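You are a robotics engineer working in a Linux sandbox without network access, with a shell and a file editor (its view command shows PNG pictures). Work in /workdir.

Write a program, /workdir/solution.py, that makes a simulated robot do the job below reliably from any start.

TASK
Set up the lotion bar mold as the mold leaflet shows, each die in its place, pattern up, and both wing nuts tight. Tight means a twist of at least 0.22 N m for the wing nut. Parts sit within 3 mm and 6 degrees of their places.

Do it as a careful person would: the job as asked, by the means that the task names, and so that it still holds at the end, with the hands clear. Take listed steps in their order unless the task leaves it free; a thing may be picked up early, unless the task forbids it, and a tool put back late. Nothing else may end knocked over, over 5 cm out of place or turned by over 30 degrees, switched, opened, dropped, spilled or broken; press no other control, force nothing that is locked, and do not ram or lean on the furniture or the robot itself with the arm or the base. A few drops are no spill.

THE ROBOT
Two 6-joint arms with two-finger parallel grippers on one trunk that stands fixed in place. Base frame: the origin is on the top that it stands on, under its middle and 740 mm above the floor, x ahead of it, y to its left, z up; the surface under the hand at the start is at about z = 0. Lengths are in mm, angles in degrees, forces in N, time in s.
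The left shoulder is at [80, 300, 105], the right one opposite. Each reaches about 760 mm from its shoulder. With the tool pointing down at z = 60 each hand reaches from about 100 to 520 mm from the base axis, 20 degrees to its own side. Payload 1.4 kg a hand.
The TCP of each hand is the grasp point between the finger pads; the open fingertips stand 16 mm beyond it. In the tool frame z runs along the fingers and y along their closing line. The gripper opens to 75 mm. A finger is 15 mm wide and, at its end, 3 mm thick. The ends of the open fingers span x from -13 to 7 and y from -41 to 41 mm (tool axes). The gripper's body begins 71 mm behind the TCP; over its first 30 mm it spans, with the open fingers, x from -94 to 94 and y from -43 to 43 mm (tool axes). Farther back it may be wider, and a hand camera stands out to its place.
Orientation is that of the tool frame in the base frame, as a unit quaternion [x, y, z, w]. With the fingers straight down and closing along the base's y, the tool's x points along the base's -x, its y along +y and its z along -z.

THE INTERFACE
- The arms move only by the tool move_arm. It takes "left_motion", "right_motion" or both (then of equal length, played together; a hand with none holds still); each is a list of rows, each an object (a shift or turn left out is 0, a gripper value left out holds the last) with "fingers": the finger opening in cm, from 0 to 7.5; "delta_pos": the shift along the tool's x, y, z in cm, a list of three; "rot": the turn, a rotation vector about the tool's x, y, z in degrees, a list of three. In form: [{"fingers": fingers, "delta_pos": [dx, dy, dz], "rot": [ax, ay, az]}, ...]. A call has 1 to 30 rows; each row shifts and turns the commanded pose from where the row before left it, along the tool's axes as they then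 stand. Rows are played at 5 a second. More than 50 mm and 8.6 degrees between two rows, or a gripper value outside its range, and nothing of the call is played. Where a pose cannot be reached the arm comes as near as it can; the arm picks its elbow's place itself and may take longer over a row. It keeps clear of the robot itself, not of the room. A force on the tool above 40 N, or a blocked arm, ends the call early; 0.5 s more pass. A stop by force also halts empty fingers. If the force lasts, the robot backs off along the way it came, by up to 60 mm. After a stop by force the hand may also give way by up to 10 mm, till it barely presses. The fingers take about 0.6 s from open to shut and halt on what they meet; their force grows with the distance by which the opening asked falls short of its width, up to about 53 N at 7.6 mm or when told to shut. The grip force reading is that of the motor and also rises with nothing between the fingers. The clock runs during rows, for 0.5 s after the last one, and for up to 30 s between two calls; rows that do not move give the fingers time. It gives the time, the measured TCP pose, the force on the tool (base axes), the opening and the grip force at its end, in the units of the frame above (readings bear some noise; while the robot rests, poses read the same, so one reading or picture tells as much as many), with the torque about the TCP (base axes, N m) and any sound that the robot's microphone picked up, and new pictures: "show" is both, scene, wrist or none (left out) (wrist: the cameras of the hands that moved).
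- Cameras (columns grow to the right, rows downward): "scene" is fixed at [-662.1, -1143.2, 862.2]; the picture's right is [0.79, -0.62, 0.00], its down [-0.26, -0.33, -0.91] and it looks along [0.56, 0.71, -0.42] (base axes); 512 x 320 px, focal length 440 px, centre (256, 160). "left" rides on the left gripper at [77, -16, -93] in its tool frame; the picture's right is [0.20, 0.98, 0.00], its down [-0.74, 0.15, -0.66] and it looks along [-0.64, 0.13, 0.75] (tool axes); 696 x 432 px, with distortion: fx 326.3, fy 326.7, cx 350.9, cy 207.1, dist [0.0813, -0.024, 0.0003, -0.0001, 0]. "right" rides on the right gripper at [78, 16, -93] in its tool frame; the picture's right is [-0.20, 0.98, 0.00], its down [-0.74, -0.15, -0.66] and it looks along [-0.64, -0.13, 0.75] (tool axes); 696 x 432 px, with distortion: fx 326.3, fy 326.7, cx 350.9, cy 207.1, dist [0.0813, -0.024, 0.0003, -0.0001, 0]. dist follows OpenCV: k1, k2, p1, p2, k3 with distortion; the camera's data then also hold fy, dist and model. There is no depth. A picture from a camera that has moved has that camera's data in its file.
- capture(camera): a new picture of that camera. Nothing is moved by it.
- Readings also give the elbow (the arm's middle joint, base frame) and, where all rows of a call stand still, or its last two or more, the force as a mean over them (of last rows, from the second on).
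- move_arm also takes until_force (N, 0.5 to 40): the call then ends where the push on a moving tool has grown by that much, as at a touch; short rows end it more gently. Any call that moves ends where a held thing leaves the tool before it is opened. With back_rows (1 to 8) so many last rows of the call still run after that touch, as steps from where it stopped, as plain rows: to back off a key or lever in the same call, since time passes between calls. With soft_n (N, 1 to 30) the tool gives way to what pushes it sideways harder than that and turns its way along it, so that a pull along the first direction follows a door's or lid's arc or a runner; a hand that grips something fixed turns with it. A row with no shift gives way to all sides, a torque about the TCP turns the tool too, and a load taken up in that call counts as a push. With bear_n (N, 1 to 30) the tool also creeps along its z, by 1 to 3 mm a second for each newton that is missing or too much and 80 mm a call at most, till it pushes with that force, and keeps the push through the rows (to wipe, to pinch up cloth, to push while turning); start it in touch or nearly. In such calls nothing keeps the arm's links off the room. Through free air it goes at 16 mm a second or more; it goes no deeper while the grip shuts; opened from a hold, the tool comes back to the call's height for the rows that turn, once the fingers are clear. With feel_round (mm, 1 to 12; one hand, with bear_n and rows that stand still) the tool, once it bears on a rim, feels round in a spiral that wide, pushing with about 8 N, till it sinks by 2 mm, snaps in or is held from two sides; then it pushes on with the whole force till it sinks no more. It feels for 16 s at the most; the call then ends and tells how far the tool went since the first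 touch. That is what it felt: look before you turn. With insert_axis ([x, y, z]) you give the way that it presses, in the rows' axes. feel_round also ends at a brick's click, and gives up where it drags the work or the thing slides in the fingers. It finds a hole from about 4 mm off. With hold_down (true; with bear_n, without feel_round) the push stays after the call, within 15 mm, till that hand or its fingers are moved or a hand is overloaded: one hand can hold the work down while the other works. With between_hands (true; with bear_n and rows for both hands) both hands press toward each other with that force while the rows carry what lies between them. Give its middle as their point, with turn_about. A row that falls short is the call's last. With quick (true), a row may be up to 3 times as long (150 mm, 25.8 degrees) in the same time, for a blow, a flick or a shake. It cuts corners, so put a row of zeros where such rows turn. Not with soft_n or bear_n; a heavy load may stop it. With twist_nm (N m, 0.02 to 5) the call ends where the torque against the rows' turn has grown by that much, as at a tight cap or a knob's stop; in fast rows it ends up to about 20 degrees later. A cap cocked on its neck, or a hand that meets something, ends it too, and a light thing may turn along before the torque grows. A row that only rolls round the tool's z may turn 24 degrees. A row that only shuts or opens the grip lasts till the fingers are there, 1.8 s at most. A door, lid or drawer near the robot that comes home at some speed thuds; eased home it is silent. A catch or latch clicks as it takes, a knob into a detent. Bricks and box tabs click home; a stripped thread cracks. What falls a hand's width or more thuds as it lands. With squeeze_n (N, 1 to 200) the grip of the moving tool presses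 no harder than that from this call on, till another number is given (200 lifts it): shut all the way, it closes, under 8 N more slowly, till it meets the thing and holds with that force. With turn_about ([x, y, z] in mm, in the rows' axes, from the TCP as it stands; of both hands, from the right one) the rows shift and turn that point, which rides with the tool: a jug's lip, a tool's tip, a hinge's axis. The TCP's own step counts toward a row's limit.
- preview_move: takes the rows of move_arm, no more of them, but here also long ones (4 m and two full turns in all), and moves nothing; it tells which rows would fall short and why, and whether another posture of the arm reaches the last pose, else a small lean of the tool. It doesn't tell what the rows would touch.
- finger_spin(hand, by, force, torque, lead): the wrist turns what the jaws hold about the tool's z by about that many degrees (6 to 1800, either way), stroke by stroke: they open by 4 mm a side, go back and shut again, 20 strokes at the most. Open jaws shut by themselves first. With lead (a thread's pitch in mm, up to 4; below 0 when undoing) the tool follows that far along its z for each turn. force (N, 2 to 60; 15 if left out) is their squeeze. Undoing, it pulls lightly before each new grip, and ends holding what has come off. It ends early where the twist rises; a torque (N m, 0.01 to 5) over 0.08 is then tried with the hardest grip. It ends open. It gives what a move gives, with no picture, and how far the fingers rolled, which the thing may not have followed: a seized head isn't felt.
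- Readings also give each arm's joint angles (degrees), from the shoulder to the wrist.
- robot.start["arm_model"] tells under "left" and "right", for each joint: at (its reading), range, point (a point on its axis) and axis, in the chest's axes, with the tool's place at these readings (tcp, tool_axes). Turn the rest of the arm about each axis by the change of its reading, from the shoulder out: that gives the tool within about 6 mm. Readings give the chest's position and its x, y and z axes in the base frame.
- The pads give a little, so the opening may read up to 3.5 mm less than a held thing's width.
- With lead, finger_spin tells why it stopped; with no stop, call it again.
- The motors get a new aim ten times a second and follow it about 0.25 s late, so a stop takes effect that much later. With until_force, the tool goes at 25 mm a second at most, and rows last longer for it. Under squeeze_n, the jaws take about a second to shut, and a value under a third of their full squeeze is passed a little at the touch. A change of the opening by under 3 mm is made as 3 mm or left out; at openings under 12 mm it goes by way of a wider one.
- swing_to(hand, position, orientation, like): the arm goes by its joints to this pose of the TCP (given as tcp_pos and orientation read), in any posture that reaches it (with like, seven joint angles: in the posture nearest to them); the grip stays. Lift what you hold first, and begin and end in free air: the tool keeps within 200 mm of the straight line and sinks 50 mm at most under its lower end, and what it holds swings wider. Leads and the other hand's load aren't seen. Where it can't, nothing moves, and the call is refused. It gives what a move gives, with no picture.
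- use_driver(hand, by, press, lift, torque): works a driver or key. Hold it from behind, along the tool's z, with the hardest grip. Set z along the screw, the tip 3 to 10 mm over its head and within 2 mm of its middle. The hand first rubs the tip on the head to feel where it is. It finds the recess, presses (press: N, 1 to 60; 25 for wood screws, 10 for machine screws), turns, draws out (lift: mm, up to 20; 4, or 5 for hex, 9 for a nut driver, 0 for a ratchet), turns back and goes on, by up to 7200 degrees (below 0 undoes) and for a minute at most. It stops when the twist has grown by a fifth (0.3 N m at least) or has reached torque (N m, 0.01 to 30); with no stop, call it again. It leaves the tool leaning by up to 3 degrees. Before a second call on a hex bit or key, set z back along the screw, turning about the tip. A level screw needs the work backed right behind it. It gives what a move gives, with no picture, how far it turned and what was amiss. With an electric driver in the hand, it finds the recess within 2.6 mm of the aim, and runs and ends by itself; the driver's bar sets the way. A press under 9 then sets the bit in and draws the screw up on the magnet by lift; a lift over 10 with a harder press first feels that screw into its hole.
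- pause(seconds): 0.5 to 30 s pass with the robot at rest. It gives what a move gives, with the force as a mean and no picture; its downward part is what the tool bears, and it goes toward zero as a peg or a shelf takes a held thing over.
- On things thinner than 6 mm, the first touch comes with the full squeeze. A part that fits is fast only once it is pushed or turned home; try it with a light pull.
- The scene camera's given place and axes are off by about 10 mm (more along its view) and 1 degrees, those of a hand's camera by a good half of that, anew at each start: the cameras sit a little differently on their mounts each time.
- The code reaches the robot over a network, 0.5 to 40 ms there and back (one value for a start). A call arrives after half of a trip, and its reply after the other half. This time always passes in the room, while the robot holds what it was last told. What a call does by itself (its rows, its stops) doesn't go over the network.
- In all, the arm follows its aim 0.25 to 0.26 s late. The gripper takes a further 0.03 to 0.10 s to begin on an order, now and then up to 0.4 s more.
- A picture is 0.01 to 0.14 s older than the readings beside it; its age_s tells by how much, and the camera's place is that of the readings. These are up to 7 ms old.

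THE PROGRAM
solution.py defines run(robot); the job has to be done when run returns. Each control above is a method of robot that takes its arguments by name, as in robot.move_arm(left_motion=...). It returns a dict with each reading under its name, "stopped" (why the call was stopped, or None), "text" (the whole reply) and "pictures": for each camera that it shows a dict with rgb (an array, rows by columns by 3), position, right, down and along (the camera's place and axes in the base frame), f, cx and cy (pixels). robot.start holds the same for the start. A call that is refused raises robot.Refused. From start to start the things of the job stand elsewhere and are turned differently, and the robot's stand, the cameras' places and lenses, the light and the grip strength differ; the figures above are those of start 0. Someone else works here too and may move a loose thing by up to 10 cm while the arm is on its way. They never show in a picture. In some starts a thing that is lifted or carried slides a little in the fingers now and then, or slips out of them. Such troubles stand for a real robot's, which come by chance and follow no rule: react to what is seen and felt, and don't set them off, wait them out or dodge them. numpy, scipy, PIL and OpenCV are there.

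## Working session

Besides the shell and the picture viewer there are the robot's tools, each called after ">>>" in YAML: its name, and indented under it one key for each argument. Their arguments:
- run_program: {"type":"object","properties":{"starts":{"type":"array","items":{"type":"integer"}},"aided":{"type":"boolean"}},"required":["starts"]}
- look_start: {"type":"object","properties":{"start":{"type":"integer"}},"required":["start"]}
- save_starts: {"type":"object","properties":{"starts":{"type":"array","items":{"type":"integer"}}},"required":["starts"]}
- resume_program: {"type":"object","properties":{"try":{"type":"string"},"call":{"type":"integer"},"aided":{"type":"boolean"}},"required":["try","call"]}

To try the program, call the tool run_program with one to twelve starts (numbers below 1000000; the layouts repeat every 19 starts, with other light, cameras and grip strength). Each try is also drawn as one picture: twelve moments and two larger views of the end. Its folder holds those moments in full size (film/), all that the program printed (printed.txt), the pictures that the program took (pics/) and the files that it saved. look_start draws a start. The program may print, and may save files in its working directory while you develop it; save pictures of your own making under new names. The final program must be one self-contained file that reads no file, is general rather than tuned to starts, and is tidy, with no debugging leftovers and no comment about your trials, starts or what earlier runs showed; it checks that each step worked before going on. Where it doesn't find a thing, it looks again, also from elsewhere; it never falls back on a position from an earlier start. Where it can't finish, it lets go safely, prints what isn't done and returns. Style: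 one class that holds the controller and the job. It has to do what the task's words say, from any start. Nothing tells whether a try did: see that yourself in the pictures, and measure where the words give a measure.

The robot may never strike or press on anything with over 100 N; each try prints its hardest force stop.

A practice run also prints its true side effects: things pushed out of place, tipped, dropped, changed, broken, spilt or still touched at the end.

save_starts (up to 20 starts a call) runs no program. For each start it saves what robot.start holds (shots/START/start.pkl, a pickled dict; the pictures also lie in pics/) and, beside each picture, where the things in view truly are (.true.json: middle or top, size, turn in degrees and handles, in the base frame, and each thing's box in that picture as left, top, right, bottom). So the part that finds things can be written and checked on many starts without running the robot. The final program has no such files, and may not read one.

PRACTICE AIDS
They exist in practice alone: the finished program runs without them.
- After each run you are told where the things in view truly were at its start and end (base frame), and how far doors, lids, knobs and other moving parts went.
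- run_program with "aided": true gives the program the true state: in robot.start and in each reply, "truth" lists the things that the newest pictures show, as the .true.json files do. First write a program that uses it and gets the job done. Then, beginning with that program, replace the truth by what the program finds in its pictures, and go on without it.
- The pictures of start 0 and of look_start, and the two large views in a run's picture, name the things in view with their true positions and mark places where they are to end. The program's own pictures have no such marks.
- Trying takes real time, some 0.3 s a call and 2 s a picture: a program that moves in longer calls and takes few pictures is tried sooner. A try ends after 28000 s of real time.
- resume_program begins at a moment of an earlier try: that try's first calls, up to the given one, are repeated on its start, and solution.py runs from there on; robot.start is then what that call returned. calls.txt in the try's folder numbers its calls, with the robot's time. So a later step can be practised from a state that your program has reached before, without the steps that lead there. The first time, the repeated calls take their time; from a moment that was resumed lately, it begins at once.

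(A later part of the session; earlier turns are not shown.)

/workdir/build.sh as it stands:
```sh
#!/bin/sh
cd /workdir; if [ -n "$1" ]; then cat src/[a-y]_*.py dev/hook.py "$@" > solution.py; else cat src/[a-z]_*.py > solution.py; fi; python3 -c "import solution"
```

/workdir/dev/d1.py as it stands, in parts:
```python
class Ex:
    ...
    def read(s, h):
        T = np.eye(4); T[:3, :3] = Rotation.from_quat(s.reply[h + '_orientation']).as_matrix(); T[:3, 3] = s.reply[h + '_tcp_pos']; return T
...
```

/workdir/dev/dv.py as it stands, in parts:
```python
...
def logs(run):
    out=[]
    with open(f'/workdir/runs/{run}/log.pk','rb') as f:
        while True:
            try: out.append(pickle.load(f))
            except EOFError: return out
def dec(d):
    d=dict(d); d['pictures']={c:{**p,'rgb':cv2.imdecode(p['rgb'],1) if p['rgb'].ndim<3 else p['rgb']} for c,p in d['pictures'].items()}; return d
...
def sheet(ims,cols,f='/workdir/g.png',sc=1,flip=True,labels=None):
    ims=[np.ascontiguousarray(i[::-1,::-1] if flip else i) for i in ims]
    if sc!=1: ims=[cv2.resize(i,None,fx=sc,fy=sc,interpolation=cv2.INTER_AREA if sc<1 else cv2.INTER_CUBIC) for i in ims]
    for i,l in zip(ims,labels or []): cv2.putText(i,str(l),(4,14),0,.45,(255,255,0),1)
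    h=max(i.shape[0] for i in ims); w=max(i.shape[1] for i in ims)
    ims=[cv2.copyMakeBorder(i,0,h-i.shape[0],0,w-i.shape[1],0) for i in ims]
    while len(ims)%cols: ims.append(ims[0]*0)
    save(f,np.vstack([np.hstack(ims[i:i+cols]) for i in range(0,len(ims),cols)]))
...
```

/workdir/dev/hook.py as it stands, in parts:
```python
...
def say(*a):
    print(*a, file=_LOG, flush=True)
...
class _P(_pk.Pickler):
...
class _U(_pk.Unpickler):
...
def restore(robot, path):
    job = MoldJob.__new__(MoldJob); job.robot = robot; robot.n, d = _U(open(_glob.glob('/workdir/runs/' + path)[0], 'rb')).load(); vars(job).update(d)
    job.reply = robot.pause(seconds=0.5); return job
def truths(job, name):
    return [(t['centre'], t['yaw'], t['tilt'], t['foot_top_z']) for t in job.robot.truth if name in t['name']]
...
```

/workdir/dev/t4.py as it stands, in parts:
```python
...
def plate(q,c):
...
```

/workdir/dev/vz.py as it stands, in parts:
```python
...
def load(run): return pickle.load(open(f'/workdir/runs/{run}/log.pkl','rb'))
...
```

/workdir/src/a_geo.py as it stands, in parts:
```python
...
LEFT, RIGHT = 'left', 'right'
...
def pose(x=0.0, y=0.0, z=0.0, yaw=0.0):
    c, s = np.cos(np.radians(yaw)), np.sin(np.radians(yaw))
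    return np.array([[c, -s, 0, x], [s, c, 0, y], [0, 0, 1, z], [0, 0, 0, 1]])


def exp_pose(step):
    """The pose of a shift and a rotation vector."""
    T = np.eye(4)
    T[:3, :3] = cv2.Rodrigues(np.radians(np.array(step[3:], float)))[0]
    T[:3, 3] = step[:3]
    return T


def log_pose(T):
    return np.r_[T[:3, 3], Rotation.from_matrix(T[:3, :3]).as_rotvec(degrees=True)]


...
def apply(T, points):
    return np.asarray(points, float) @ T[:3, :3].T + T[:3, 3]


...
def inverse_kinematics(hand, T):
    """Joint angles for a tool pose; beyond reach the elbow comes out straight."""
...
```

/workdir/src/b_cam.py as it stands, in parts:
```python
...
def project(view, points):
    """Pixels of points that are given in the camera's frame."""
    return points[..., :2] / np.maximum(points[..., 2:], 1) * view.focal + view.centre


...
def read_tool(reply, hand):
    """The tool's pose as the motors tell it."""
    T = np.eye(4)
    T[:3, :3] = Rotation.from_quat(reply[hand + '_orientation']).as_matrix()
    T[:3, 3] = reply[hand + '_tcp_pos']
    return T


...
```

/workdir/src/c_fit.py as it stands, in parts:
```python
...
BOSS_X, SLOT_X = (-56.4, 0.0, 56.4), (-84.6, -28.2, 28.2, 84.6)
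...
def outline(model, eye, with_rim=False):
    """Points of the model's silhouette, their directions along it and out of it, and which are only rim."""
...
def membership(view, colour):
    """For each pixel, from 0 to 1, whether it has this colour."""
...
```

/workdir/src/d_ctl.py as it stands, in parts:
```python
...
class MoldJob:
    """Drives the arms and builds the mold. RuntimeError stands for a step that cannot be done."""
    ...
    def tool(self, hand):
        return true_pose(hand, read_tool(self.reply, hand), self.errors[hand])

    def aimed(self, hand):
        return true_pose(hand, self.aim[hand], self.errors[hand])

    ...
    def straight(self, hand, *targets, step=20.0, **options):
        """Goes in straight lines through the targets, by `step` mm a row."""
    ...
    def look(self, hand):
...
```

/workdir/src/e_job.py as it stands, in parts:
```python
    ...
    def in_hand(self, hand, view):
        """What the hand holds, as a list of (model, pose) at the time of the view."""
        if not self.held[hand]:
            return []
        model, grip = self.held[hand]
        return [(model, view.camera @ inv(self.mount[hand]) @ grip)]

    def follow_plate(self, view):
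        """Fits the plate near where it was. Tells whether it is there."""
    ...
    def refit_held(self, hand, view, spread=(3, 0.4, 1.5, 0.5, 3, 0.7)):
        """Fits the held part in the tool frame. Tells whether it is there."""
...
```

```bash
cd /workdir; cut -c1-150 runs/017_start*/dev.txt | grep -v "^lined\|^at part\|^gripped"
```

```text
left [ 0.    1.23 -0.87  1.53 -0.53 -2.88  0.21 -0.06 -3.12  0.02 -1.3  -0.31  0.07 -0.03 -0.13 -0.26 -0.06] 9
right [ 0.    1.02 -0.84  2.06 -0.01  0.63 -0.61 -0.1   1.14 -0.52 -0.58  0.13 -0.03 -0.32  0.08 -0.02  0.04] 9
CHECKPOINT 62 plate t 100.8
   spot yellow die 0.92 0.85 [ 224.06 -122.76    4.19] [ 223.8  -123.06    4.7 ] 94.8
   spot yellow die 0.97 1.0 [ 222.28 -122.19    4.64] [ 222.27 -122.21    4.72] 94.7
   held 1.0 0.64 [ 0.66 -0.08 -0.12 -0.03 -0.16  0.38] 33.8
   held 0.95 0.64 [ 0.79 -0.1   1.89  0.04 -4.18 -0.13] 33.8
set down n 84 pos [109.71  60.97  22.15] lag [ 0.78  0.25 -1.4   0.07  0.18 -0.08] F [0.7 2.6 6.9] M [0.14 0.09 0.01] gap 33.8 51.1 
   spot yellow die 0.82 1.0 [115.72  58.52   0.1 ] [115.71  58.5    0.07] 82.3
   held 0.78 0.61 [-0.48  0.12 -0.66  0.09  0.12 -0.24] 33.8
   held 0.74 0.62 [ 0.02 -0.21 -0.01 -0.12 -0.18 -0.26] 33.8
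   plate 1.0 0.31 [-0.   -1.41 -0.26  0.1   0.12  0.01]
  miss [-0.84  1.64 21.27 -0.33  0.5   0.48]
   held 0.76 0.62 [ 0.8  -0.05 -1.94 -0.12 -1.5   0.13] 33.8
   plate 1.0 0.33 [ 0.33 -0.31  0.22  0.05  0.07 -0.24]
  miss [-0.51  1.1   1.56 -0.41  1.6  -0.07]
   held 0.66 0.61 [-0.51  0.35  1.03  0.13  0.4   0.21] 33.8
   plate 1.0 0.33 [ 1.04  0.21 -0.04  0.02 -0.02  0.15]
  miss [-0.82  0.24 -0.9  -0.11 -0.07 -0.39]
   held 0.78 0.62 [ 0.54 -0.34 -1.1  -0.16 -0.44 -0.21] 33.8
   plate 1.0 0.34 [-0.68 -0.12 -0.14  0.02 -0.02 -0.15]
  miss [ 0.55  0.96  1.32 -0.32  0.39  0.74]
CHECKPOINT 127 lined t 170.4
plain [-1.06 -0.01 -0.19  0.27 -0.22 -0.08] [0.39 0.33 0.33 0.   0.   0.04]
dither [-0.93 -0.25 -0.42  0.26 -0.22 -0.06] [0.24 0.31 0.21 0.03 0.02 0.05]
up [-0.68  0.37 -0.89  0.22 -0.24 -0.06] [0.43 0.32 0.31 0.05 0.02 0.11]
```

```bash
cd /workdir; cat >> dev/hook.py <<'E'
_look = MoldJob.look
def _snap_look(job, hand):
    view = _look(job, hand); view.n = job.robot.n
    if _LOG:
        d = {k: v for k, v in vars(job).items() if k in ('held', 'plate', 'placed', 'errors', 'mount', 'cast', 'nominal', 'aim')}
        d['reply'] = {k: v for k, v in job.reply.items() if k not in ('pictures', 'arm_model')}
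        with open('snap.pk', 'ab') as f: _P(f).dump((job.robot.n, hand, d))
    return view
MoldJob.look = _snap_look
E
cat > dev/rp.py <<'E'
import glob,os
os.chdir('/workdir/dev')
exec(''.join(open(f).read() for f in sorted(glob.glob('/workdir/src/[a-y]_*.py')))+open('hook.py').read())
from dv import *
def snaps(run):
    out=[]
    with open(f'/workdir/runs/{run}/snap.pk','rb') as f:
        while True:
            try: out.append(_U(f).load())
            except EOFError: return out
_L={}
def replay(run,s):
    n,h,d=s
    if run not in _L: _L.clear(); _L[run]={x['n']:x for x in logs(run) if x['call']=='capture'}
    job=MoldJob.__new__(MoldJob); vars(job).update(d); job.held=dict(job.held); rep=dec(_L[run][n])
    job.robot=SimpleNamespace(capture=lambda camera:rep,n=n,truth=rep.get('truth',[])); return job,h,job.look(h)
def show(v,fits=(),sc=1,models=(),g=.42):
    im=cv2.resize((255*np.clip(v.light,0,1)**g).astype(np.uint8),None,fx=sc,fy=sc,interpolation=cv2.INTER_CUBIC)
    def dot(a,c):
        x,y=np.round((a+.5)*sc-.5).astype(int)
        if x>=0 and y>=0: im[y:y+2,x:x+2]=c
    for m,T in models:
        S=inv(v.camera)@T
        for a in project(v,apply(S,outline(m,inv(S)[:3,3])[0])): dot(a,(255,0,255))
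    for f in fits:
        if hasattr(f,'dbg'):
            for a,s,e in zip(*f.dbg): dot(a,(0,0,255) if s<=0 else (0,255,0) if abs(e)<.5 else (255,255,0) if abs(e)<1 else (255,0,0))
    return im
def crop(im,v,T,sc,w,h,at=(0,0,0)):
    u=(project(v,apply(inv(v.camera)@T,at))*sc).astype(int); return cv2.copyMakeBorder(im,h,h,w,w,0)[u[1]:u[1]+2*h,u[0]:u[0]+2*w]
FITS=[]
_fit=fit
def fit(*a,**k):
    r=_fit(*a,**k); FITS.append(r); return r
E
cat > dev/x2.py <<'E'
@guarded
def run(robot):
    job = restore(robot, '017_start20/ck_127_lined.pkl'); h = LEFT
    seat = pose(BOSS_X[0]); A = job.aimed(h); rng = np.random.default_rng(1)
    def miss():
        v = job.look(h); job.refit_held(h, v); job.follow_plate(v); return log_pose(inv(job.plate @ seat) @ job.in_hand(h, v)[0][1])
    say('MISS', miss())
    def depth(): return (inv(job.plate) @ job.tool(h) @ job.held[h][1])[:3, 3] - seat[:3, 3]
    for k in range(12):
        o = rng.uniform(-1.5, 1.5, 2) * (k > 0); B = pose(*o) @ A
        job.straight(h, B); job.straight(h, pose(z=-7) @ B, step=3); d0 = depth()
        pts = [pose(r * np.cos(i * .785), r * np.sin(i * .785), -8) @ B for i, r in enumerate(np.linspace(.5, 4, 24))]
        ds = []
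        for j in range(3): job.straight(h, *pts[8 * j:8 * j + 8]); ds.append(depth())
        say(k, o, d0, *ds, job.reply['left_contact_force'][2])
        if k % 4 == 0: say('MISS', miss(), truths(job, 'honey'))
        job.straight(h, pose(z=-3) @ B, B)
E
./build.sh dev/x2.py
```

```text
(no output)
```

>>> resume_program:
  try: "017_start20"
  call: 127
  aided: true

```text
start 20: the program ran to its end; ended at 281 s after 77 calls; force stops 0; side effects: mold honeycomb is still touched; picture: runs/018_start20/film.png
truly, at the start (base frame, mm): mold plate middle [293.0, 201.0, 43.0], turned 55.0 degrees; honeycomb die middle [230.0, -126.0, 12.0], turned -85.0 degrees; flower die middle [238.0, -213.0, 12.0], turned -85.0 degrees; leaf die middle [222.0, -38.0, 12.0], turned -85.0 degrees; grooved side wall middle [290.0, 531.0, 28.0], turned -86.0 degrees; grooved side wall middle [360.0, 536.0, 28.0], turned -86.0 degrees; divider middle [380.0, -13.0, 25.0], turned -85.0 degrees; divider middle [386.0, -78.0, 25.0], turned -85.0 degrees; divider middle [392.0, -144.0, 25.0], turned -85.0 degrees; divider middle [398.0, -210.0, 25.0], turned -85.0 degrees; clamp frame middle [450.0, 543.0, 19.0], turned -86.0 degrees; wing nut middle [300.0, -69.0, 16.0], turned -85.0 degrees; wing nut middle [309.0, -169.0, 16.0], turned -85.0 degrees; mold die tray middle [309.0, -118.0, 7.0], turned -85.0 degrees; mold leaflet middle [637.0, 430.0, 133.0], turned -90.0 degrees; mold wall tray middle [375.0, 537.0, 8.0], turned -86.0 degrees
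truly, at the end (base frame, mm): mold plate middle [293.0, 201.0, 43.0], turned 55.0 degrees; honeycomb die middle [257.0, 156.0, 31.0], turned -125.0 degrees; flower die middle [238.0, -213.0, 12.0], turned -85.0 degrees; leaf die middle [222.0, -38.0, 12.0], turned -85.0 degrees; grooved side wall middle [360.0, 536.0, 28.0], turned -86.0 degrees; divider middle [380.0, -13.0, 25.0], turned -85.0 degrees; divider middle [386.0, -78.0, 25.0], turned -85.0 degrees; divider middle [392.0, -144.0, 25.0], turned -85.0 degrees; divider middle [398.0, -210.0, 25.0], turned -85.0 degrees; clamp frame middle [450.0, 543.0, 19.0], turned -86.0 degrees; wing nut middle [300.0, -69.0, 16.0], turned -85.0 degrees; wing nut middle [309.0, -169.0, 16.0], turned -85.0 degrees; mold die tray middle [309.0, -118.0, 7.0], turned -85.0 degrees; mold wall tray middle [375.0, 537.0, 8.0], turned -86.0 degrees; stick leaflet middle [637.0, -20.0, 133.0], turned -90.0 degrees
```

```bash
cd /workdir; cut -c1-170 runs/018_start*/dev.txt; cd dev; rm -f ../g.png; python3 -c "
from rp import *
r='018_start20'; job,h,v=replay(r,snaps(r)[0]); job.refit_held(h,v); T=job.in_hand(h,v)[0][1]
a=crop(show(v,FITS,3),v,T,3,250,230,(0,0,10)); m=cv2.resize((membership(v,'yellow')*v.clear*200+v.clear*50).astype(np.uint8),None,fx=3,fy=3); b=crop(np.dstack([m]*3),v,T,3,250,230,(0,0,10)); sheet([a,b],2)"
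```

```text
   held 0.74 0.62 [-0.04 -0.02  0.22 -0.04  0.5  -0.02] 33.8
   plate 1.0 0.33 [ 1.11  0.11  0.11 -0.01  0.02  0.25]
MISS [-0.45  0.7   7.71 -0.44 -0.11 -0.13]
0 [0. 0.] [-0.29 -0.27  1.82] [-0.76 -0.32  1.11] [-0.17 -0.35  1.22] [-0.08 -0.37  1.22] 3.7
   held 0.68 0.61 [-0.61  0.39  1.53  0.19  1.3   0.26] 33.8
   plate 1.0 0.32 [-0.19 -0.23 -0.34  0.03  0.05  0.05]
MISS [ 0.1  -0.02  0.18  0.26 -1.82 -0.37] [([260.0, 155.0, 25.0], -125.0, 2, [17.0, 33.0])]
1 [-1.07  1.35] [0.53 1.97 4.01] [0.9  1.81 3.81] [0.97 1.76 3.81] [1.08 1.48 3.81] 17.5
2 [-0.56 -0.23] [0.22 1.12 4.  ] [0.65 1.08 3.71] [0.58 0.95 3.8 ] [-0.08 -0.41  0.07] 2.9
3 [ 0.98 -0.27] [-0.21 -0.14  0.87] [ 0.13 -0.5  -0.23] [-0.04 -0.62 -0.13] [-0.23 -1.08  0.06] 2.3
4 [ 0.15 -1.42] [-1.47 -0.06  0.35] [-0.88 -0.19  0.06] [-0.49 -0.41  0.06] [-0.5  -0.44  0.06] 5.5
   held 0.7 0.61 [-0.08  0.09  0.17  0.08 -0.26  0.04] 33.8
   plate 1.0 0.32 [-0.46  0.08 -0.41  0.02 -0.03 -0.03]
MISS [-0.18 -0.08  0.14  0.39 -1.98 -0.34] [([260.0, 155.0, 25.0], -125.0, 2, [17.0, 33.0])]
5 [0.76 0.11] [-0.19 -0.45  1.45] [ 0.24 -0.29  0.14] [-0.17 -0.4   0.13] [-0.32 -1.13  0.33] 2.1
6 [-0.51  0.87] [0.21 1.84 4.28] [0.65 1.73 3.98] [0.81 1.64 4.08] [0.61 1.63 3.87] 17.1
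7 [-0.59 -0.14] [-1.12  2.26  4.25] [-0.59  2.12  3.96] [-0.36  2.17  3.96] [-0.21  2.07  4.06] 15.7
8 [-1.1  -0.29] [-1.47  2.36  4.15] [-1.04  2.11  3.85] [-0.93  2.13  3.85] [-0.84  2.12  4.05] 16.6
   held 0.81 0.61 [-0.2   0.05  0.24 -0.02 -0.4  -0.04] 33.8
   plate 0.99 0.33 [-0.04  0.57 -0.36  0.03 -0.05  0.09]
MISS [-0.95  1.94  4.09  0.14 -1.7  -0.24] [([258.0, 155.0, 29.0], -125.0, 2, [21.0, 37.0])]
9 [-0.89 -0.71] [-2.67  2.33  4.2 ] [-1.97  2.24  3.9 ] [-1.97  1.86  4.1 ] [-1.77  1.75  4.1 ] 16.3
10 [ 0.75 -0.66] [-1.48  0.92  4.11] [-1.3   0.86  3.81] [-1.03  0.79  3.91] [-1.06  0.64  3.91] 16.2
11 [-0.04  1.44] [-0.59  3.13  4.23] [-0.15  3.02  3.93] [0.03 2.96 4.03] [-0.07  2.69  4.22] 16.0
   held 0.74 0.62 [-0.04 -0.02  0.22 -0.04  0.5  -0.02] 33.8
```

View /workdir/g.png

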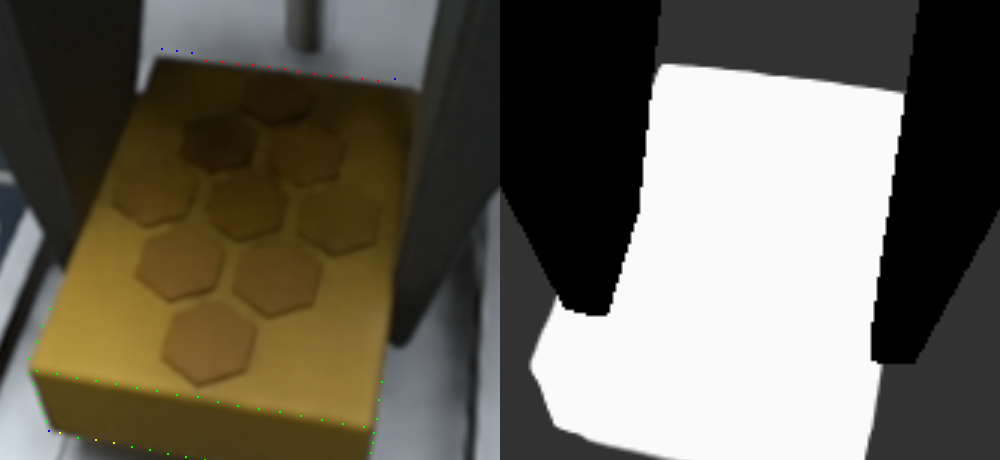

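```bash
cd /workdir/dev; cat > fr.py <<'E'
from rp import *
def moves(run,h):
    L=logs(run); aim=read_tool(L[0],h); prev=inverse_kinematics(h,aim); out=[]
    for d in L[1:]:
        if d['call']!='move_arm' or h+'_motion' not in d['kw']: continue
        path=[inverse_kinematics(h,aim)]
        for r in d['kw'][h+'_motion']: aim=aim@exp_pose(np.r_[np.array(r['delta_pos'])*10,r.get('rot',[0,0,0])]); path.append(inverse_kinematics(h,aim))
        q=inverse_kinematics(h,read_tool(d,h)); out.append((d['n'],path[-1],q,q-prev,path[-1]-path[-2],d[h+'_contact_force'],d[h+'_finger_gap'])); prev=q
        if d['stopped']: aim=read_tool(d,h)
    return out
if __name__=='__main__':
  np.set_printoptions(precision=3)
  for run,h in (('017_start20',LEFT),('017_start20',RIGHT),('013_start21',LEFT),('014_start19',LEFT)):
    M=moves(run,h); print(run,h)
    for j in range(6):
        s=''
        for sg in (1,-1):
            for nm,lo,hi in (('fast',.8,99),('slow',0,.8)):
                e=[(m[1]-m[2])[j] for m in M if sg*m[3][j]>.12 and lo<sg*m[4][j]<hi and m[6]>20]
                s+=' | %+d %s n%2d %6.3f ±%.3f'%(sg,nm,len(e),np.median(e) if e else 0,np.std(e) if e else 0)
        print(j,s)
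E
python3 fr.py
```

```text
017_start20 left
0  | +1 fast n 8  0.014 ±0.121 | +1 slow n12 -0.064 ±0.120 | -1 fast n 6 -0.252 ±0.177 | -1 slow n14 -0.071 ±0.144
1  | +1 fast n 9  0.141 ±0.139 | +1 slow n20 -0.160 ±0.187 | -1 fast n11 -0.209 ±0.216 | -1 slow n12 -0.154 ±0.119
2  | +1 fast n10  0.189 ±0.181 | +1 slow n18  0.245 ±0.203 | -1 fast n 9  0.008 ±0.204 | -1 slow n10  0.357 ±0.160
3  | +1 fast n 3 -0.256 ±0.064 | +1 slow n13 -0.220 ±0.206 | -1 fast n 7 -0.242 ±0.098 | -1 slow n16 -0.226 ±0.143
4  | +1 fast n 1  0.378 ±0.000 | +1 slow n11  0.069 ±0.227 | -1 fast n 0  0.000 ±0.000 | -1 slow n10  0.109 ±0.190
5  | +1 fast n 8  0.233 ±0.170 | +1 slow n 7 -0.049 ±0.249 | -1 fast n 5 -0.414 ±0.152 | -1 slow n16 -0.090 ±0.133
017_start20 right
0  | +1 fast n 7  0.048 ±0.064 | +1 slow n 7 -0.123 ±0.250 | -1 fast n 5 -0.075 ±0.167 | -1 slow n 3  0.006 ±0.048
1  | +1 fast n 7  0.120 ±0.154 | +1 slow n 9 -0.015 ±0.118 | -1 fast n 8 -0.184 ±0.141 | -1 slow n 7 -0.017 ±0.136
2  | +1 fast n14  0.120 ±0.123 | +1 slow n 4  0.004 ±0.231 | -1 fast n12 -0.103 ±0.210 | -1 slow n 3  0.068 ±0.099
3  | +1 fast n10  0.013 ±0.138 | +1 slow n 4  0.014 ±0.242 | -1 fast n 9 -0.285 ±0.095 | -1 slow n10 -0.170 ±0.237
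4  | +1 fast n 0  0.000 ±0.000 | +1 slow n 4  0.056 ±0.110 | -1 fast n 0  0.000 ±0.000 | -1 slow n 3 -0.005 ±0.078
5  | +1 fast n 2  0.161 ±0.164 | +1 slow n 8  0.092 ±0.176 | -1 fast n 3 -0.088 ±0.116 | -1 slow n 4 -0.178 ±0.160
013_start21 left
0  | +1 fast n 5  0.066 ±0.187 | +1 slow n 4 -0.132 ±0.107 | -1 fast n 4 -0.389 ±0.274 | -1 slow n 4 -0.152 ±0.207
1  | +1 fast n 5  0.292 ±0.260 | +1 slow n 3  0.024 ±0.339 | -1 fast n 8 -0.196 ±0.140 | -1 slow n 3  0.366 ±0.209
2  | +1 fast n10  0.061 ±0.346 | +1 slow n 3 -0.295 ±0.216 | -1 fast n 7 -0.366 ±0.657 | -1 slow n 2  0.162 ±0.428
3  | +1 fast n 5 -0.324 ±0.409 | +1 slow n 5  0.034 ±0.223 | -1 fast n 6 -0.158 ±0.331 | -1 slow n 5 -0.035 ±0.176
4  | +1 fast n 0  0.000 ±0.000 | +1 slow n 4 -0.024 ±0.072 | -1 fast n 0  0.000 ±0.000 | -1 slow n 5 -0.122 ±0.109
5  | +1 fast n 5  0.108 ±0.216 | +1 slow n 1 -0.378 ±0.000 | -1 fast n 5 -0.341 ±0.276 | -1 slow n 4  0.008 ±0.099
014_start19 left
0  | +1 fast n 7 -0.093 ±0.182 | +1 slow n 3  0.089 ±0.053 | -1 fast n 7 -0.199 ±0.139 | -1 slow n 3 -0.084 ±0.126
1  | +1 fast n 7  0.330 ±0.207 | +1 slow n 4 -0.021 ±0.315 | -1 fast n10 -0.019 ±0.250 | -1 slow n 7  0.175 ±0.273
2  | +1 fast n12 -0.099 ±0.229 | +1 slow n 8  0.031 ±0.254 | -1 fast n 8 -0.315 ±0.235 | -1 slow n 1 -0.215 ±0.000
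3  | +1 fast n 5  0.112 ±0.086 | +1 slow n 6 -0.009 ±0.124 | -1 fast n 6  0.016 ±0.139 | -1 slow n11  0.092 ±0.186
4  | +1 fast n 0  0.000 ±0.000 | +1 slow n 6 -0.073 ±0.124 | -1 fast n 0  0.000 ±0.000 | -1 slow n 9 -0.010 ±0.127
5  | +1 fast n 5 -0.137 ±0.149 | +1 slow n 2 -0.368 ±0.064 | -1 fast n 6 -0.530 ±0.218 | -1 slow n 4 -0.108 ±0.238
```

```bash
cd /workdir/dev; python3 -c "
from fr import *
M=moves('017_start20',LEFT); q0=M[-26][1]
np.set_printoptions(precision=2,formatter={'float':lambda x:'%5.2f'%x})
for m in M[-44:-16]: print(m[0],'cmd',m[1]-q0,'read',m[2]-q0,'lag',m[1]-m[2])
"
```

```text
105 cmd [-0.65 -0.46 -0.15  0.30 -1.06 -0.76] read [-0.78 -0.57 -0.33  0.54 -1.55 -0.59] lag [ 0.13  0.12  0.18 -0.24  0.50 -0.17]
106 cmd [-0.48 -0.20 -0.41  0.44 -0.80 -0.69] read [-0.50 -0.40 -0.21  0.37 -1.16 -0.72] lag [ 0.03  0.20 -0.20  0.07  0.36  0.03]
107 cmd [-0.58 -0.12 -0.80  0.75 -0.93 -0.48] read [-0.57  0.15 -1.16  1.14 -1.18 -0.64] lag [-0.01 -0.27  0.37 -0.39  0.25  0.16]
108 cmd [-0.62 -0.58 -0.23  0.29 -1.04 -0.36] read [-0.65 -0.44 -0.45  0.54 -1.19 -0.61] lag [ 0.03 -0.14  0.22 -0.25  0.15  0.25]
109 cmd [-0.58 -0.45 -0.38  0.43 -1.14 -0.27] read [-0.51 -0.42 -0.45  0.67 -1.27 -0.73] lag [-0.07 -0.03  0.07 -0.23  0.13  0.46]
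111 cmd [ 0.31  0.27 -0.47  0.19  0.19  0.81] read [ 0.36  0.46 -0.93  0.68 -0.19  0.65] lag [-0.05 -0.19  0.46 -0.50  0.38  0.16]
112 cmd [ 0.33  0.11 -0.08 -0.08  0.43  0.51] read [ 0.43  0.34 -0.44  0.35  0.17  0.72] lag [-0.10 -0.22  0.37 -0.44  0.27 -0.21]
113 cmd [ 0.28  0.08 -0.17 -0.02  0.32  0.14] read [ 0.24  0.33 -0.64  0.46  0.03  0.16] lag [ 0.05 -0.25  0.47 -0.48  0.29 -0.02]
114 cmd [ 0.43  0.05 -0.07 -0.07  0.35  0.33] read [ 0.44  0.31 -0.62  0.47  0.03  0.21] lag [-0.00 -0.26  0.55 -0.53  0.32  0.12]
115 cmd [ 0.38  0.05  0.01 -0.12  0.38  0.48] read [ 0.16  0.20 -0.48  0.44  0.03  0.09] lag [ 0.22 -0.15  0.50 -0.56  0.35  0.39]
117 cmd [ 0.03 -0.19 -0.00 -0.01  0.07  0.53] read [ 0.23  0.07 -0.48  0.57  0.03  0.42] lag [-0.20 -0.26  0.47 -0.58  0.04  0.11]
118 cmd [-0.39 -0.30 -0.03 -0.03 -0.25  0.25] read [-0.33 -0.20 -0.23  0.35 -0.40 -0.04] lag [-0.06 -0.10  0.21 -0.37  0.15  0.28]
119 cmd [-0.25 -0.14 -0.29  0.18 -0.14  0.42] read [-0.28 -0.07 -0.58  0.56 -0.40  0.01] lag [ 0.03 -0.07  0.28 -0.38  0.26  0.42]
120 cmd [-0.16 -0.11 -0.22  0.17 -0.03  0.55] read [-0.28 -0.07 -0.58  0.56 -0.40  0.01] lag [ 0.12 -0.04  0.36 -0.39  0.37  0.55]
121 cmd [-0.07 -0.08 -0.14  0.16  0.08  0.68] read [ 0.14  0.08 -0.61  0.69  0.03  0.73] lag [-0.20 -0.16  0.47 -0.53  0.05 -0.05]
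123 cmd [ 0.15  0.22 -0.05 -0.12  0.17  0.27] read [ 0.08  0.36 -0.50  0.22 -0.11  0.37] lag [ 0.07 -0.14  0.45 -0.34  0.29 -0.10]
124 cmd [ 0.43  0.24 -0.06  0.06  0.41  0.22] read [ 0.63  0.52 -0.58  0.50  0.34  0.30] lag [-0.20 -0.28  0.51 -0.44  0.07 -0.08]
125 cmd [ 0.16  0.09  0.00 -0.03  0.19  0.23] read [ 0.52  0.47 -0.51  0.38  0.31  0.55] lag [-0.36 -0.37  0.51 -0.41 -0.12 -0.32]
126 cmd [ 0.00  0.00  0.00  0.00  0.00  0.00] read [ 0.24  0.42 -0.53  0.45 -0.17  0.27] lag [-0.24 -0.42  0.53 -0.45  0.17 -0.27]
127 cmd [ 0.12 -0.04  0.02 -0.04  0.29  0.05] read [ 0.25  0.19 -0.38  0.35  0.03  0.28] lag [-0.13 -0.23  0.40 -0.39  0.26 -0.23]
128 cmd [ 0.02 -0.95 -1.51  2.39  0.29 -0.05] read [ 0.26 -0.79 -1.70  2.65  0.03  0.19] lag [-0.24 -0.16  0.19 -0.26  0.26 -0.25]
129 cmd [ 0.46 -1.03 -1.42  2.40  0.28  0.38] read [ 0.38 -0.77 -1.72  2.65  0.03  0.31] lag [ 0.08 -0.26  0.29 -0.25  0.25  0.07]
130 cmd [-0.18 -0.55 -1.89  2.37  0.29 -0.25] read [-0.04 -0.35 -2.24  2.74  0.02 -0.01] lag [-0.13 -0.20  0.35 -0.37  0.27 -0.24]
131 cmd [-0.02 -0.65 -1.80  2.38  0.29 -0.09] read [-0.03 -0.48 -2.18  2.82  0.02  0.00] lag [ 0.01 -0.17  0.39 -0.44  0.26 -0.09]
132 cmd [-0.00 -0.50 -1.93  2.37  0.29 -0.07] read [ 0.02 -0.38 -2.21  2.75  0.03  0.05] lag [-0.02 -0.13  0.28 -0.38  0.26 -0.12]
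133 cmd [-0.07 -1.14 -1.32  2.40  0.29 -0.14] read [-0.00 -0.77 -1.69  2.62  0.03  0.03] lag [-0.07 -0.37  0.36 -0.22  0.27 -0.17]
134 cmd [-0.10 -1.13 -1.34  2.40  0.29 -0.17] read [-0.00 -0.77 -1.69  2.62  0.03  0.03] lag [-0.10 -0.35  0.35 -0.22  0.27 -0.20]
135 cmd [-0.03 -1.02 -1.44  2.40  0.29 -0.10] read [-0.00 -0.77 -1.69  2.62  0.03  0.03] lag [-0.03 -0.25  0.25 -0.23  0.26 -0.13]
```

```bash
cd /workdir; cat > dev/x2.py <<'E'
def trials(job, seat, rim, variants, count, spread=1.8, yawspread=0.0):
    h = LEFT; rng = np.random.default_rng(1)
    def depth():
        d = log_pose(inv(job.plate @ seat) @ job.tool(h) @ job.held[h][1]); return d[[0, 1, 2, 5]]
    def goal(x, y, z, yaw=0): return job.plate @ seat @ pose(x, y, z, yaw) @ inv(job.held[h][1])
    for variant in variants:
        res = []
        for k in range(count):
            if k % 3 == 0:
                job.straight(h, goal(0, 0, rim + 3)); v = job.look(h); job.refit_held(h, v); job.follow_plate(v)
            a = rng.uniform(0, 6.28); o = spread * np.array([np.cos(a), np.sin(a)]) * rng.uniform(.6, 1); yw = rng.uniform(-1, 1) * yawspread
            job.straight(h, goal(*o, rim + 5, yw)); job.straight(h, goal(*o, rim + 2, yw)); lag = job.aimed(h)[:3, 3] - job.tool(h)[:3, 3]
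            def go(*ps, **kw): job.straight(h, *[pose(*lag) @ p for p in ps], **kw)
            go(goal(*o, rim - 2.5, yw), step=3); d0 = depth()
            if d0[2] < rim - 1.5: res.append('-'); continue
            dz, R, turns = variant
            if dz is None:
                job.reply = job.robot.move_arm(left_motion=[{'delta_pos': [0, 0, 0]}] * 3, bear_n=8, feel_round=R); job.aim[h] = read_tool(job.reply, h)
            else:
                go(*[goal(*(o + R * t * np.array([np.cos(6.28 * turns * t), np.sin(6.28 * turns * t)])), d0[2] - dz, yw + 3 * yawspread * t * np.sin(17 * t)) for t in np.linspace(0.1, 1, 26)], *[goal(*o, d0[2] - z, yw) for z in (2, 3.5)])
            d1 = depth(); ok = d1[2] < rim - 1.5; res.append('Y' if ok else 'n')
            say('    ', d0, d1, ok)
            job.straight(h, goal(*d1[:2], rim + 3, d1[3]), step=3)
        say('RESULT', variant, ''.join(res))
@guarded
def run(robot):
    job = restore(robot, '017_start20/ck_127_lined.pkl')
    trials(job, pose(BOSS_X[0], yaw=0 if (job.tool(LEFT) @ job.held[LEFT][1])[:2, 0] @ job.plate[:2, 0] > 0 else 180), 4, [(0.5, 3, 3), (1.2, 3, 3), (0.5, 4.5, 3.5), (1.2, 5, 3.5), (None, 4, 0)], 10)
E
./build.sh dev/x2.py
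```

```text
(no output)
```

>>> resume_program:
  try: "017_start20"
  call: 127

```text
start 20: the program ran to its end; ended at 442 s after 227 calls; force stops 0; side effects: mold honeycomb is still touched; picture: runs/019_start20/film.png
truly, at the start (base frame, mm): mold plate middle [293.0, 201.0, 43.0], turned 55.0 degrees; honeycomb die middle [230.0, -126.0, 12.0], turned -85.0 degrees; flower die middle [238.0, -213.0, 12.0], turned -85.0 degrees; leaf die middle [222.0, -38.0, 12.0], turned -85.0 degrees; grooved side wall middle [290.0, 531.0, 28.0], turned -86.0 degrees; grooved side wall middle [360.0, 536.0, 28.0], turned -86.0 degrees; divider middle [380.0, -13.0, 25.0], turned -85.0 degrees; divider middle [386.0, -78.0, 25.0], turned -85.0 degrees; divider middle [392.0, -144.0, 25.0], turned -85.0 degrees; divider middle [398.0, -210.0, 25.0], turned -85.0 degrees; clamp frame middle [450.0, 543.0, 19.0], turned -86.0 degrees; wing nut middle [300.0, -69.0, 16.0], turned -85.0 degrees; wing nut middle [309.0, -169.0, 16.0], turned -85.0 degrees; mold die tray middle [309.0, -118.0, 7.0], turned -85.0 degrees; mold leaflet middle [637.0, 430.0, 133.0], turned -90.0 degrees; mold wall tray middle [375.0, 537.0, 8.0], turned -86.0 degrees
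truly, at the end (base frame, mm): mold plate middle [293.0, 201.0, 43.0], turned 55.0 degrees; honeycomb die middle [261.0, 155.0, 26.0], turned -125.0 degrees; flower die middle [238.0, -213.0, 12.0], turned -85.0 degrees; leaf die middle [222.0, -38.0, 12.0], turned -85.0 degrees; grooved side wall middle [360.0, 536.0, 28.0], turned -86.0 degrees; divider middle [380.0, -13.0, 25.0], turned -85.0 degrees; divider middle [386.0, -78.0, 25.0], turned -85.0 degrees; divider middle [392.0, -144.0, 25.0], turned -85.0 degrees; divider middle [398.0, -210.0, 25.0], turned -85.0 degrees; clamp frame middle [450.0, 543.0, 19.0], turned -86.0 degrees; wing nut middle [300.0, -69.0, 16.0], turned -85.0 degrees; wing nut middle [309.0, -169.0, 16.0], turned -85.0 degrees; mold die tray middle [309.0, -118.0, 7.0], turned -85.0 degrees; mold wall tray middle [375.0, 537.0, 8.0], turned -86.0 degrees; stick leaflet middle [637.0, -20.0, 133.0], turned -90.0 degrees
```

```bash
cd /workdir; grep -v "held\|plate" runs/019_start*/dev.txt | cut -c1-100
```

```text
     [-1.31  0.34  5.26 -0.46] [-0.53 -0.2   2.65 -0.31] False
     [1.14 0.71 3.96 0.03] [ 0.16 -0.41  0.22 -0.22] True
     [-0.92  1.48  4.13 -0.13] [-0.19 -0.2   1.62 -0.28] True
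     [-0.89  0.3   3.72 -0.28] [-0.34 -0.44  0.71 -0.23] True
     [ 0.1   1.44  4.08 -0.38] [ 1.24  1.52  3.79 -0.28] False
     [-0.63  1.58  4.06 -0.28] [-0.65  1.65  3.96 -0.28] False
     [-0.51  0.77  3.81  0.16] [-0.26 -0.38  1.1  -0.1 ] True
RESULT (0.5, 3, 3) n--YYYnn-Y
     [-1.47 -0.    3.04  0.15] [-1.07 -0.24 -0.68 -0.11] True
     [ 0.75  1.41  2.51 -0.25] [ 1.    1.27  1.71 -0.25] True
RESULT (1.2, 3, 3) Y-----Y---
     [-0.26  1.98  2.98  0.14] [0.32 1.92 2.58 0.14] False
     [0.16 1.91 2.68 0.13] [0.25 2.53 2.28 0.13] True
     [ 0.98 -0.69  2.96 -0.03] [ 0.1  -0.24  0.14  0.13] True
     [-0.02  1.5   3.16  0.14] [0.47 1.74 2.86 0.29] False
     [0.07 1.07 2.91 0.05] [ 0.7   1.14  2.51 -0.11] False
RESULT (0.5, 4.5, 3.5) n-YY---n-n
     [ 1.16  0.79  2.74 -0.03] [ 1.   -0.35 -0.79 -0.13] True
     [-1.25  0.9   2.53 -0.07] [ 0.47 -0.53 -0.68 -0.09] True
     [ 0.83  0.42  3.06 -0.26] [ 0.49 -0.7  -0.06  0.09] True
     [-1.62  0.87  3.12 -0.08] [0.35 1.08 2.84 0.17] False
RESULT (1.2, 5, 3.5) --Y--Y-Y-n
RESULT (None, 4, 0) ----------
```

```bash
cd /workdir; cat > dev/x2.py <<'E'
@guarded
def run(robot):
    job = restore(robot, '017_start20/ck_127_lined.pkl'); h = LEFT
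    A = pose(z=10) @ job.aimed(h); rng = np.random.default_rng(0); E = exp_pose
    modes = {'plain': lambda B: [B @ pose(z=-4), B],
      'side2': lambda B: [B @ E([4, 4, -6, 0, 0, 1]), B @ E([2, 2, -3, 0, 0, .5]), B],
      'side6': lambda B: [B @ E(np.array([4, 4, -6, 0, 0, 1]) * t) for t in (1, 1, .7, .45, .25, .1, 0)],
      'tilt6': lambda B: [B @ E(np.array([4, 4, -6, 1.5, 1.5, 1.5]) * t) for t in (1, 1, .7, .45, .25, .1, 0)],
      'decay': lambda B: [B @ E(np.array([0, 0, -3, 0, 0, 0]) * abs(t) + np.array([2, 2, 0, 1.2, 1.2, 1.2]) * t) for t in (1, 1, -.75, -.75, .5, .5, -.3, -.3, .15, .15, 0)],
      'buzz': lambda B: [B @ E(np.array([0, 0, -3, 0, 0, 0]) * abs(t) + np.array([3, 3, 0, 1.5, 1.5, 1.5]) * t) for t in np.linspace(1, 0, 12) * (-1) ** np.arange(12)],
      'wait': lambda B: [B @ pose(z=-4)] + [B] * 10}
    for name, f in modes.items():
        out = []
        for k in range(9):
            B = A @ pose(*rng.uniform(-1.5, 1.5, 2), 0, rng.uniform(-.5, .5))
            job.straight(h, *f(B)); out.append(log_pose(inv(B) @ job.tool(h)))
        say(name, np.mean(out[1:], 0), np.std(out[1:], 0))
E
./build.sh dev/x2.py
```

```text
(no output)
```

>>> resume_program:
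  try: "017_start20"
  call: 127

```text
start 20: the program ran to its end; ended at 299 s after 64 calls; force stops 0; side effects: mold honeycomb is still touched; picture: runs/020_start20/film.png
truly, at the start (base frame, mm): mold plate middle [293.0, 201.0, 43.0], turned 55.0 degrees; honeycomb die middle [230.0, -126.0, 12.0], turned -85.0 degrees; flower die middle [238.0, -213.0, 12.0], turned -85.0 degrees; leaf die middle [222.0, -38.0, 12.0], turned -85.0 degrees; grooved side wall middle [290.0, 531.0, 28.0], turned -86.0 degrees; grooved side wall middle [360.0, 536.0, 28.0], turned -86.0 degrees; divider middle [380.0, -13.0, 25.0], turned -85.0 degrees; divider middle [386.0, -78.0, 25.0], turned -85.0 degrees; divider middle [392.0, -144.0, 25.0], turned -85.0 degrees; divider middle [398.0, -210.0, 25.0], turned -85.0 degrees; clamp frame middle [450.0, 543.0, 19.0], turned -86.0 degrees; wing nut middle [300.0, -69.0, 16.0], turned -85.0 degrees; wing nut middle [309.0, -169.0, 16.0], turned -85.0 degrees; mold die tray middle [309.0, -118.0, 7.0], turned -85.0 degrees; mold leaflet middle [637.0, 430.0, 133.0], turned -90.0 degrees; mold wall tray middle [375.0, 537.0, 8.0], turned -86.0 degrees
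truly, at the end (base frame, mm): mold plate middle [293.0, 201.0, 43.0], turned 55.0 degrees; honeycomb die middle [263.0, 154.0, 40.0], turned -126.0 degrees; flower die middle [238.0, -213.0, 12.0], turned -85.0 degrees; leaf die middle [222.0, -38.0, 12.0], turned -85.0 degrees; grooved side wall middle [360.0, 536.0, 28.0], turned -86.0 degrees; divider middle [380.0, -13.0, 25.0], turned -85.0 degrees; divider middle [386.0, -78.0, 25.0], turned -85.0 degrees; divider middle [392.0, -144.0, 25.0], turned -85.0 degrees; divider middle [398.0, -210.0, 25.0], turned -85.0 degrees; clamp frame middle [450.0, 543.0, 19.0], turned -86.0 degrees; wing nut middle [300.0, -69.0, 16.0], turned -85.0 degrees; wing nut middle [309.0, -169.0, 16.0], turned -85.0 degrees; mold die tray middle [309.0, -118.0, 7.0], turned -85.0 degrees; mold wall tray middle [375.0, 537.0, 8.0], turned -86.0 degrees; stick leaflet middle [637.0, -20.0, 133.0], turned -90.0 degrees
```

```bash
cd /workdir; cat runs/020_start*/dev.txt
```

```text
plain [-0.84 -0.05 -1.1   0.29 -0.19  0.16] [0.3  0.27 0.25 0.12 0.05 0.21]
side2 [-0.78 -0.16 -0.35  0.29 -0.2   0.34] [0.3  0.27 0.41 0.12 0.05 0.08]
side6 [-1.06  0.11  0.44  0.28 -0.24  0.28] [0.2  0.38 0.47 0.09 0.03 0.1 ]
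tilt6 [-1.21  0.91  1.3   0.38 -0.1   0.24] [0.42 0.58 0.36 0.15 0.21 0.12]
decay [-1.6   0.89  0.01  0.44 -0.24  0.29] [0.27 0.36 0.65 0.13 0.06 0.13]
buzz [-1.08  1.28  0.6   0.52 -0.37  0.24] [0.37 0.37 0.38 0.12 0.07 0.1 ]
wait [-0.96  1.67  1.12  0.48 -0.41  0.29] [0.27 0.29 0.26 0.07 0.04 0.17]
```

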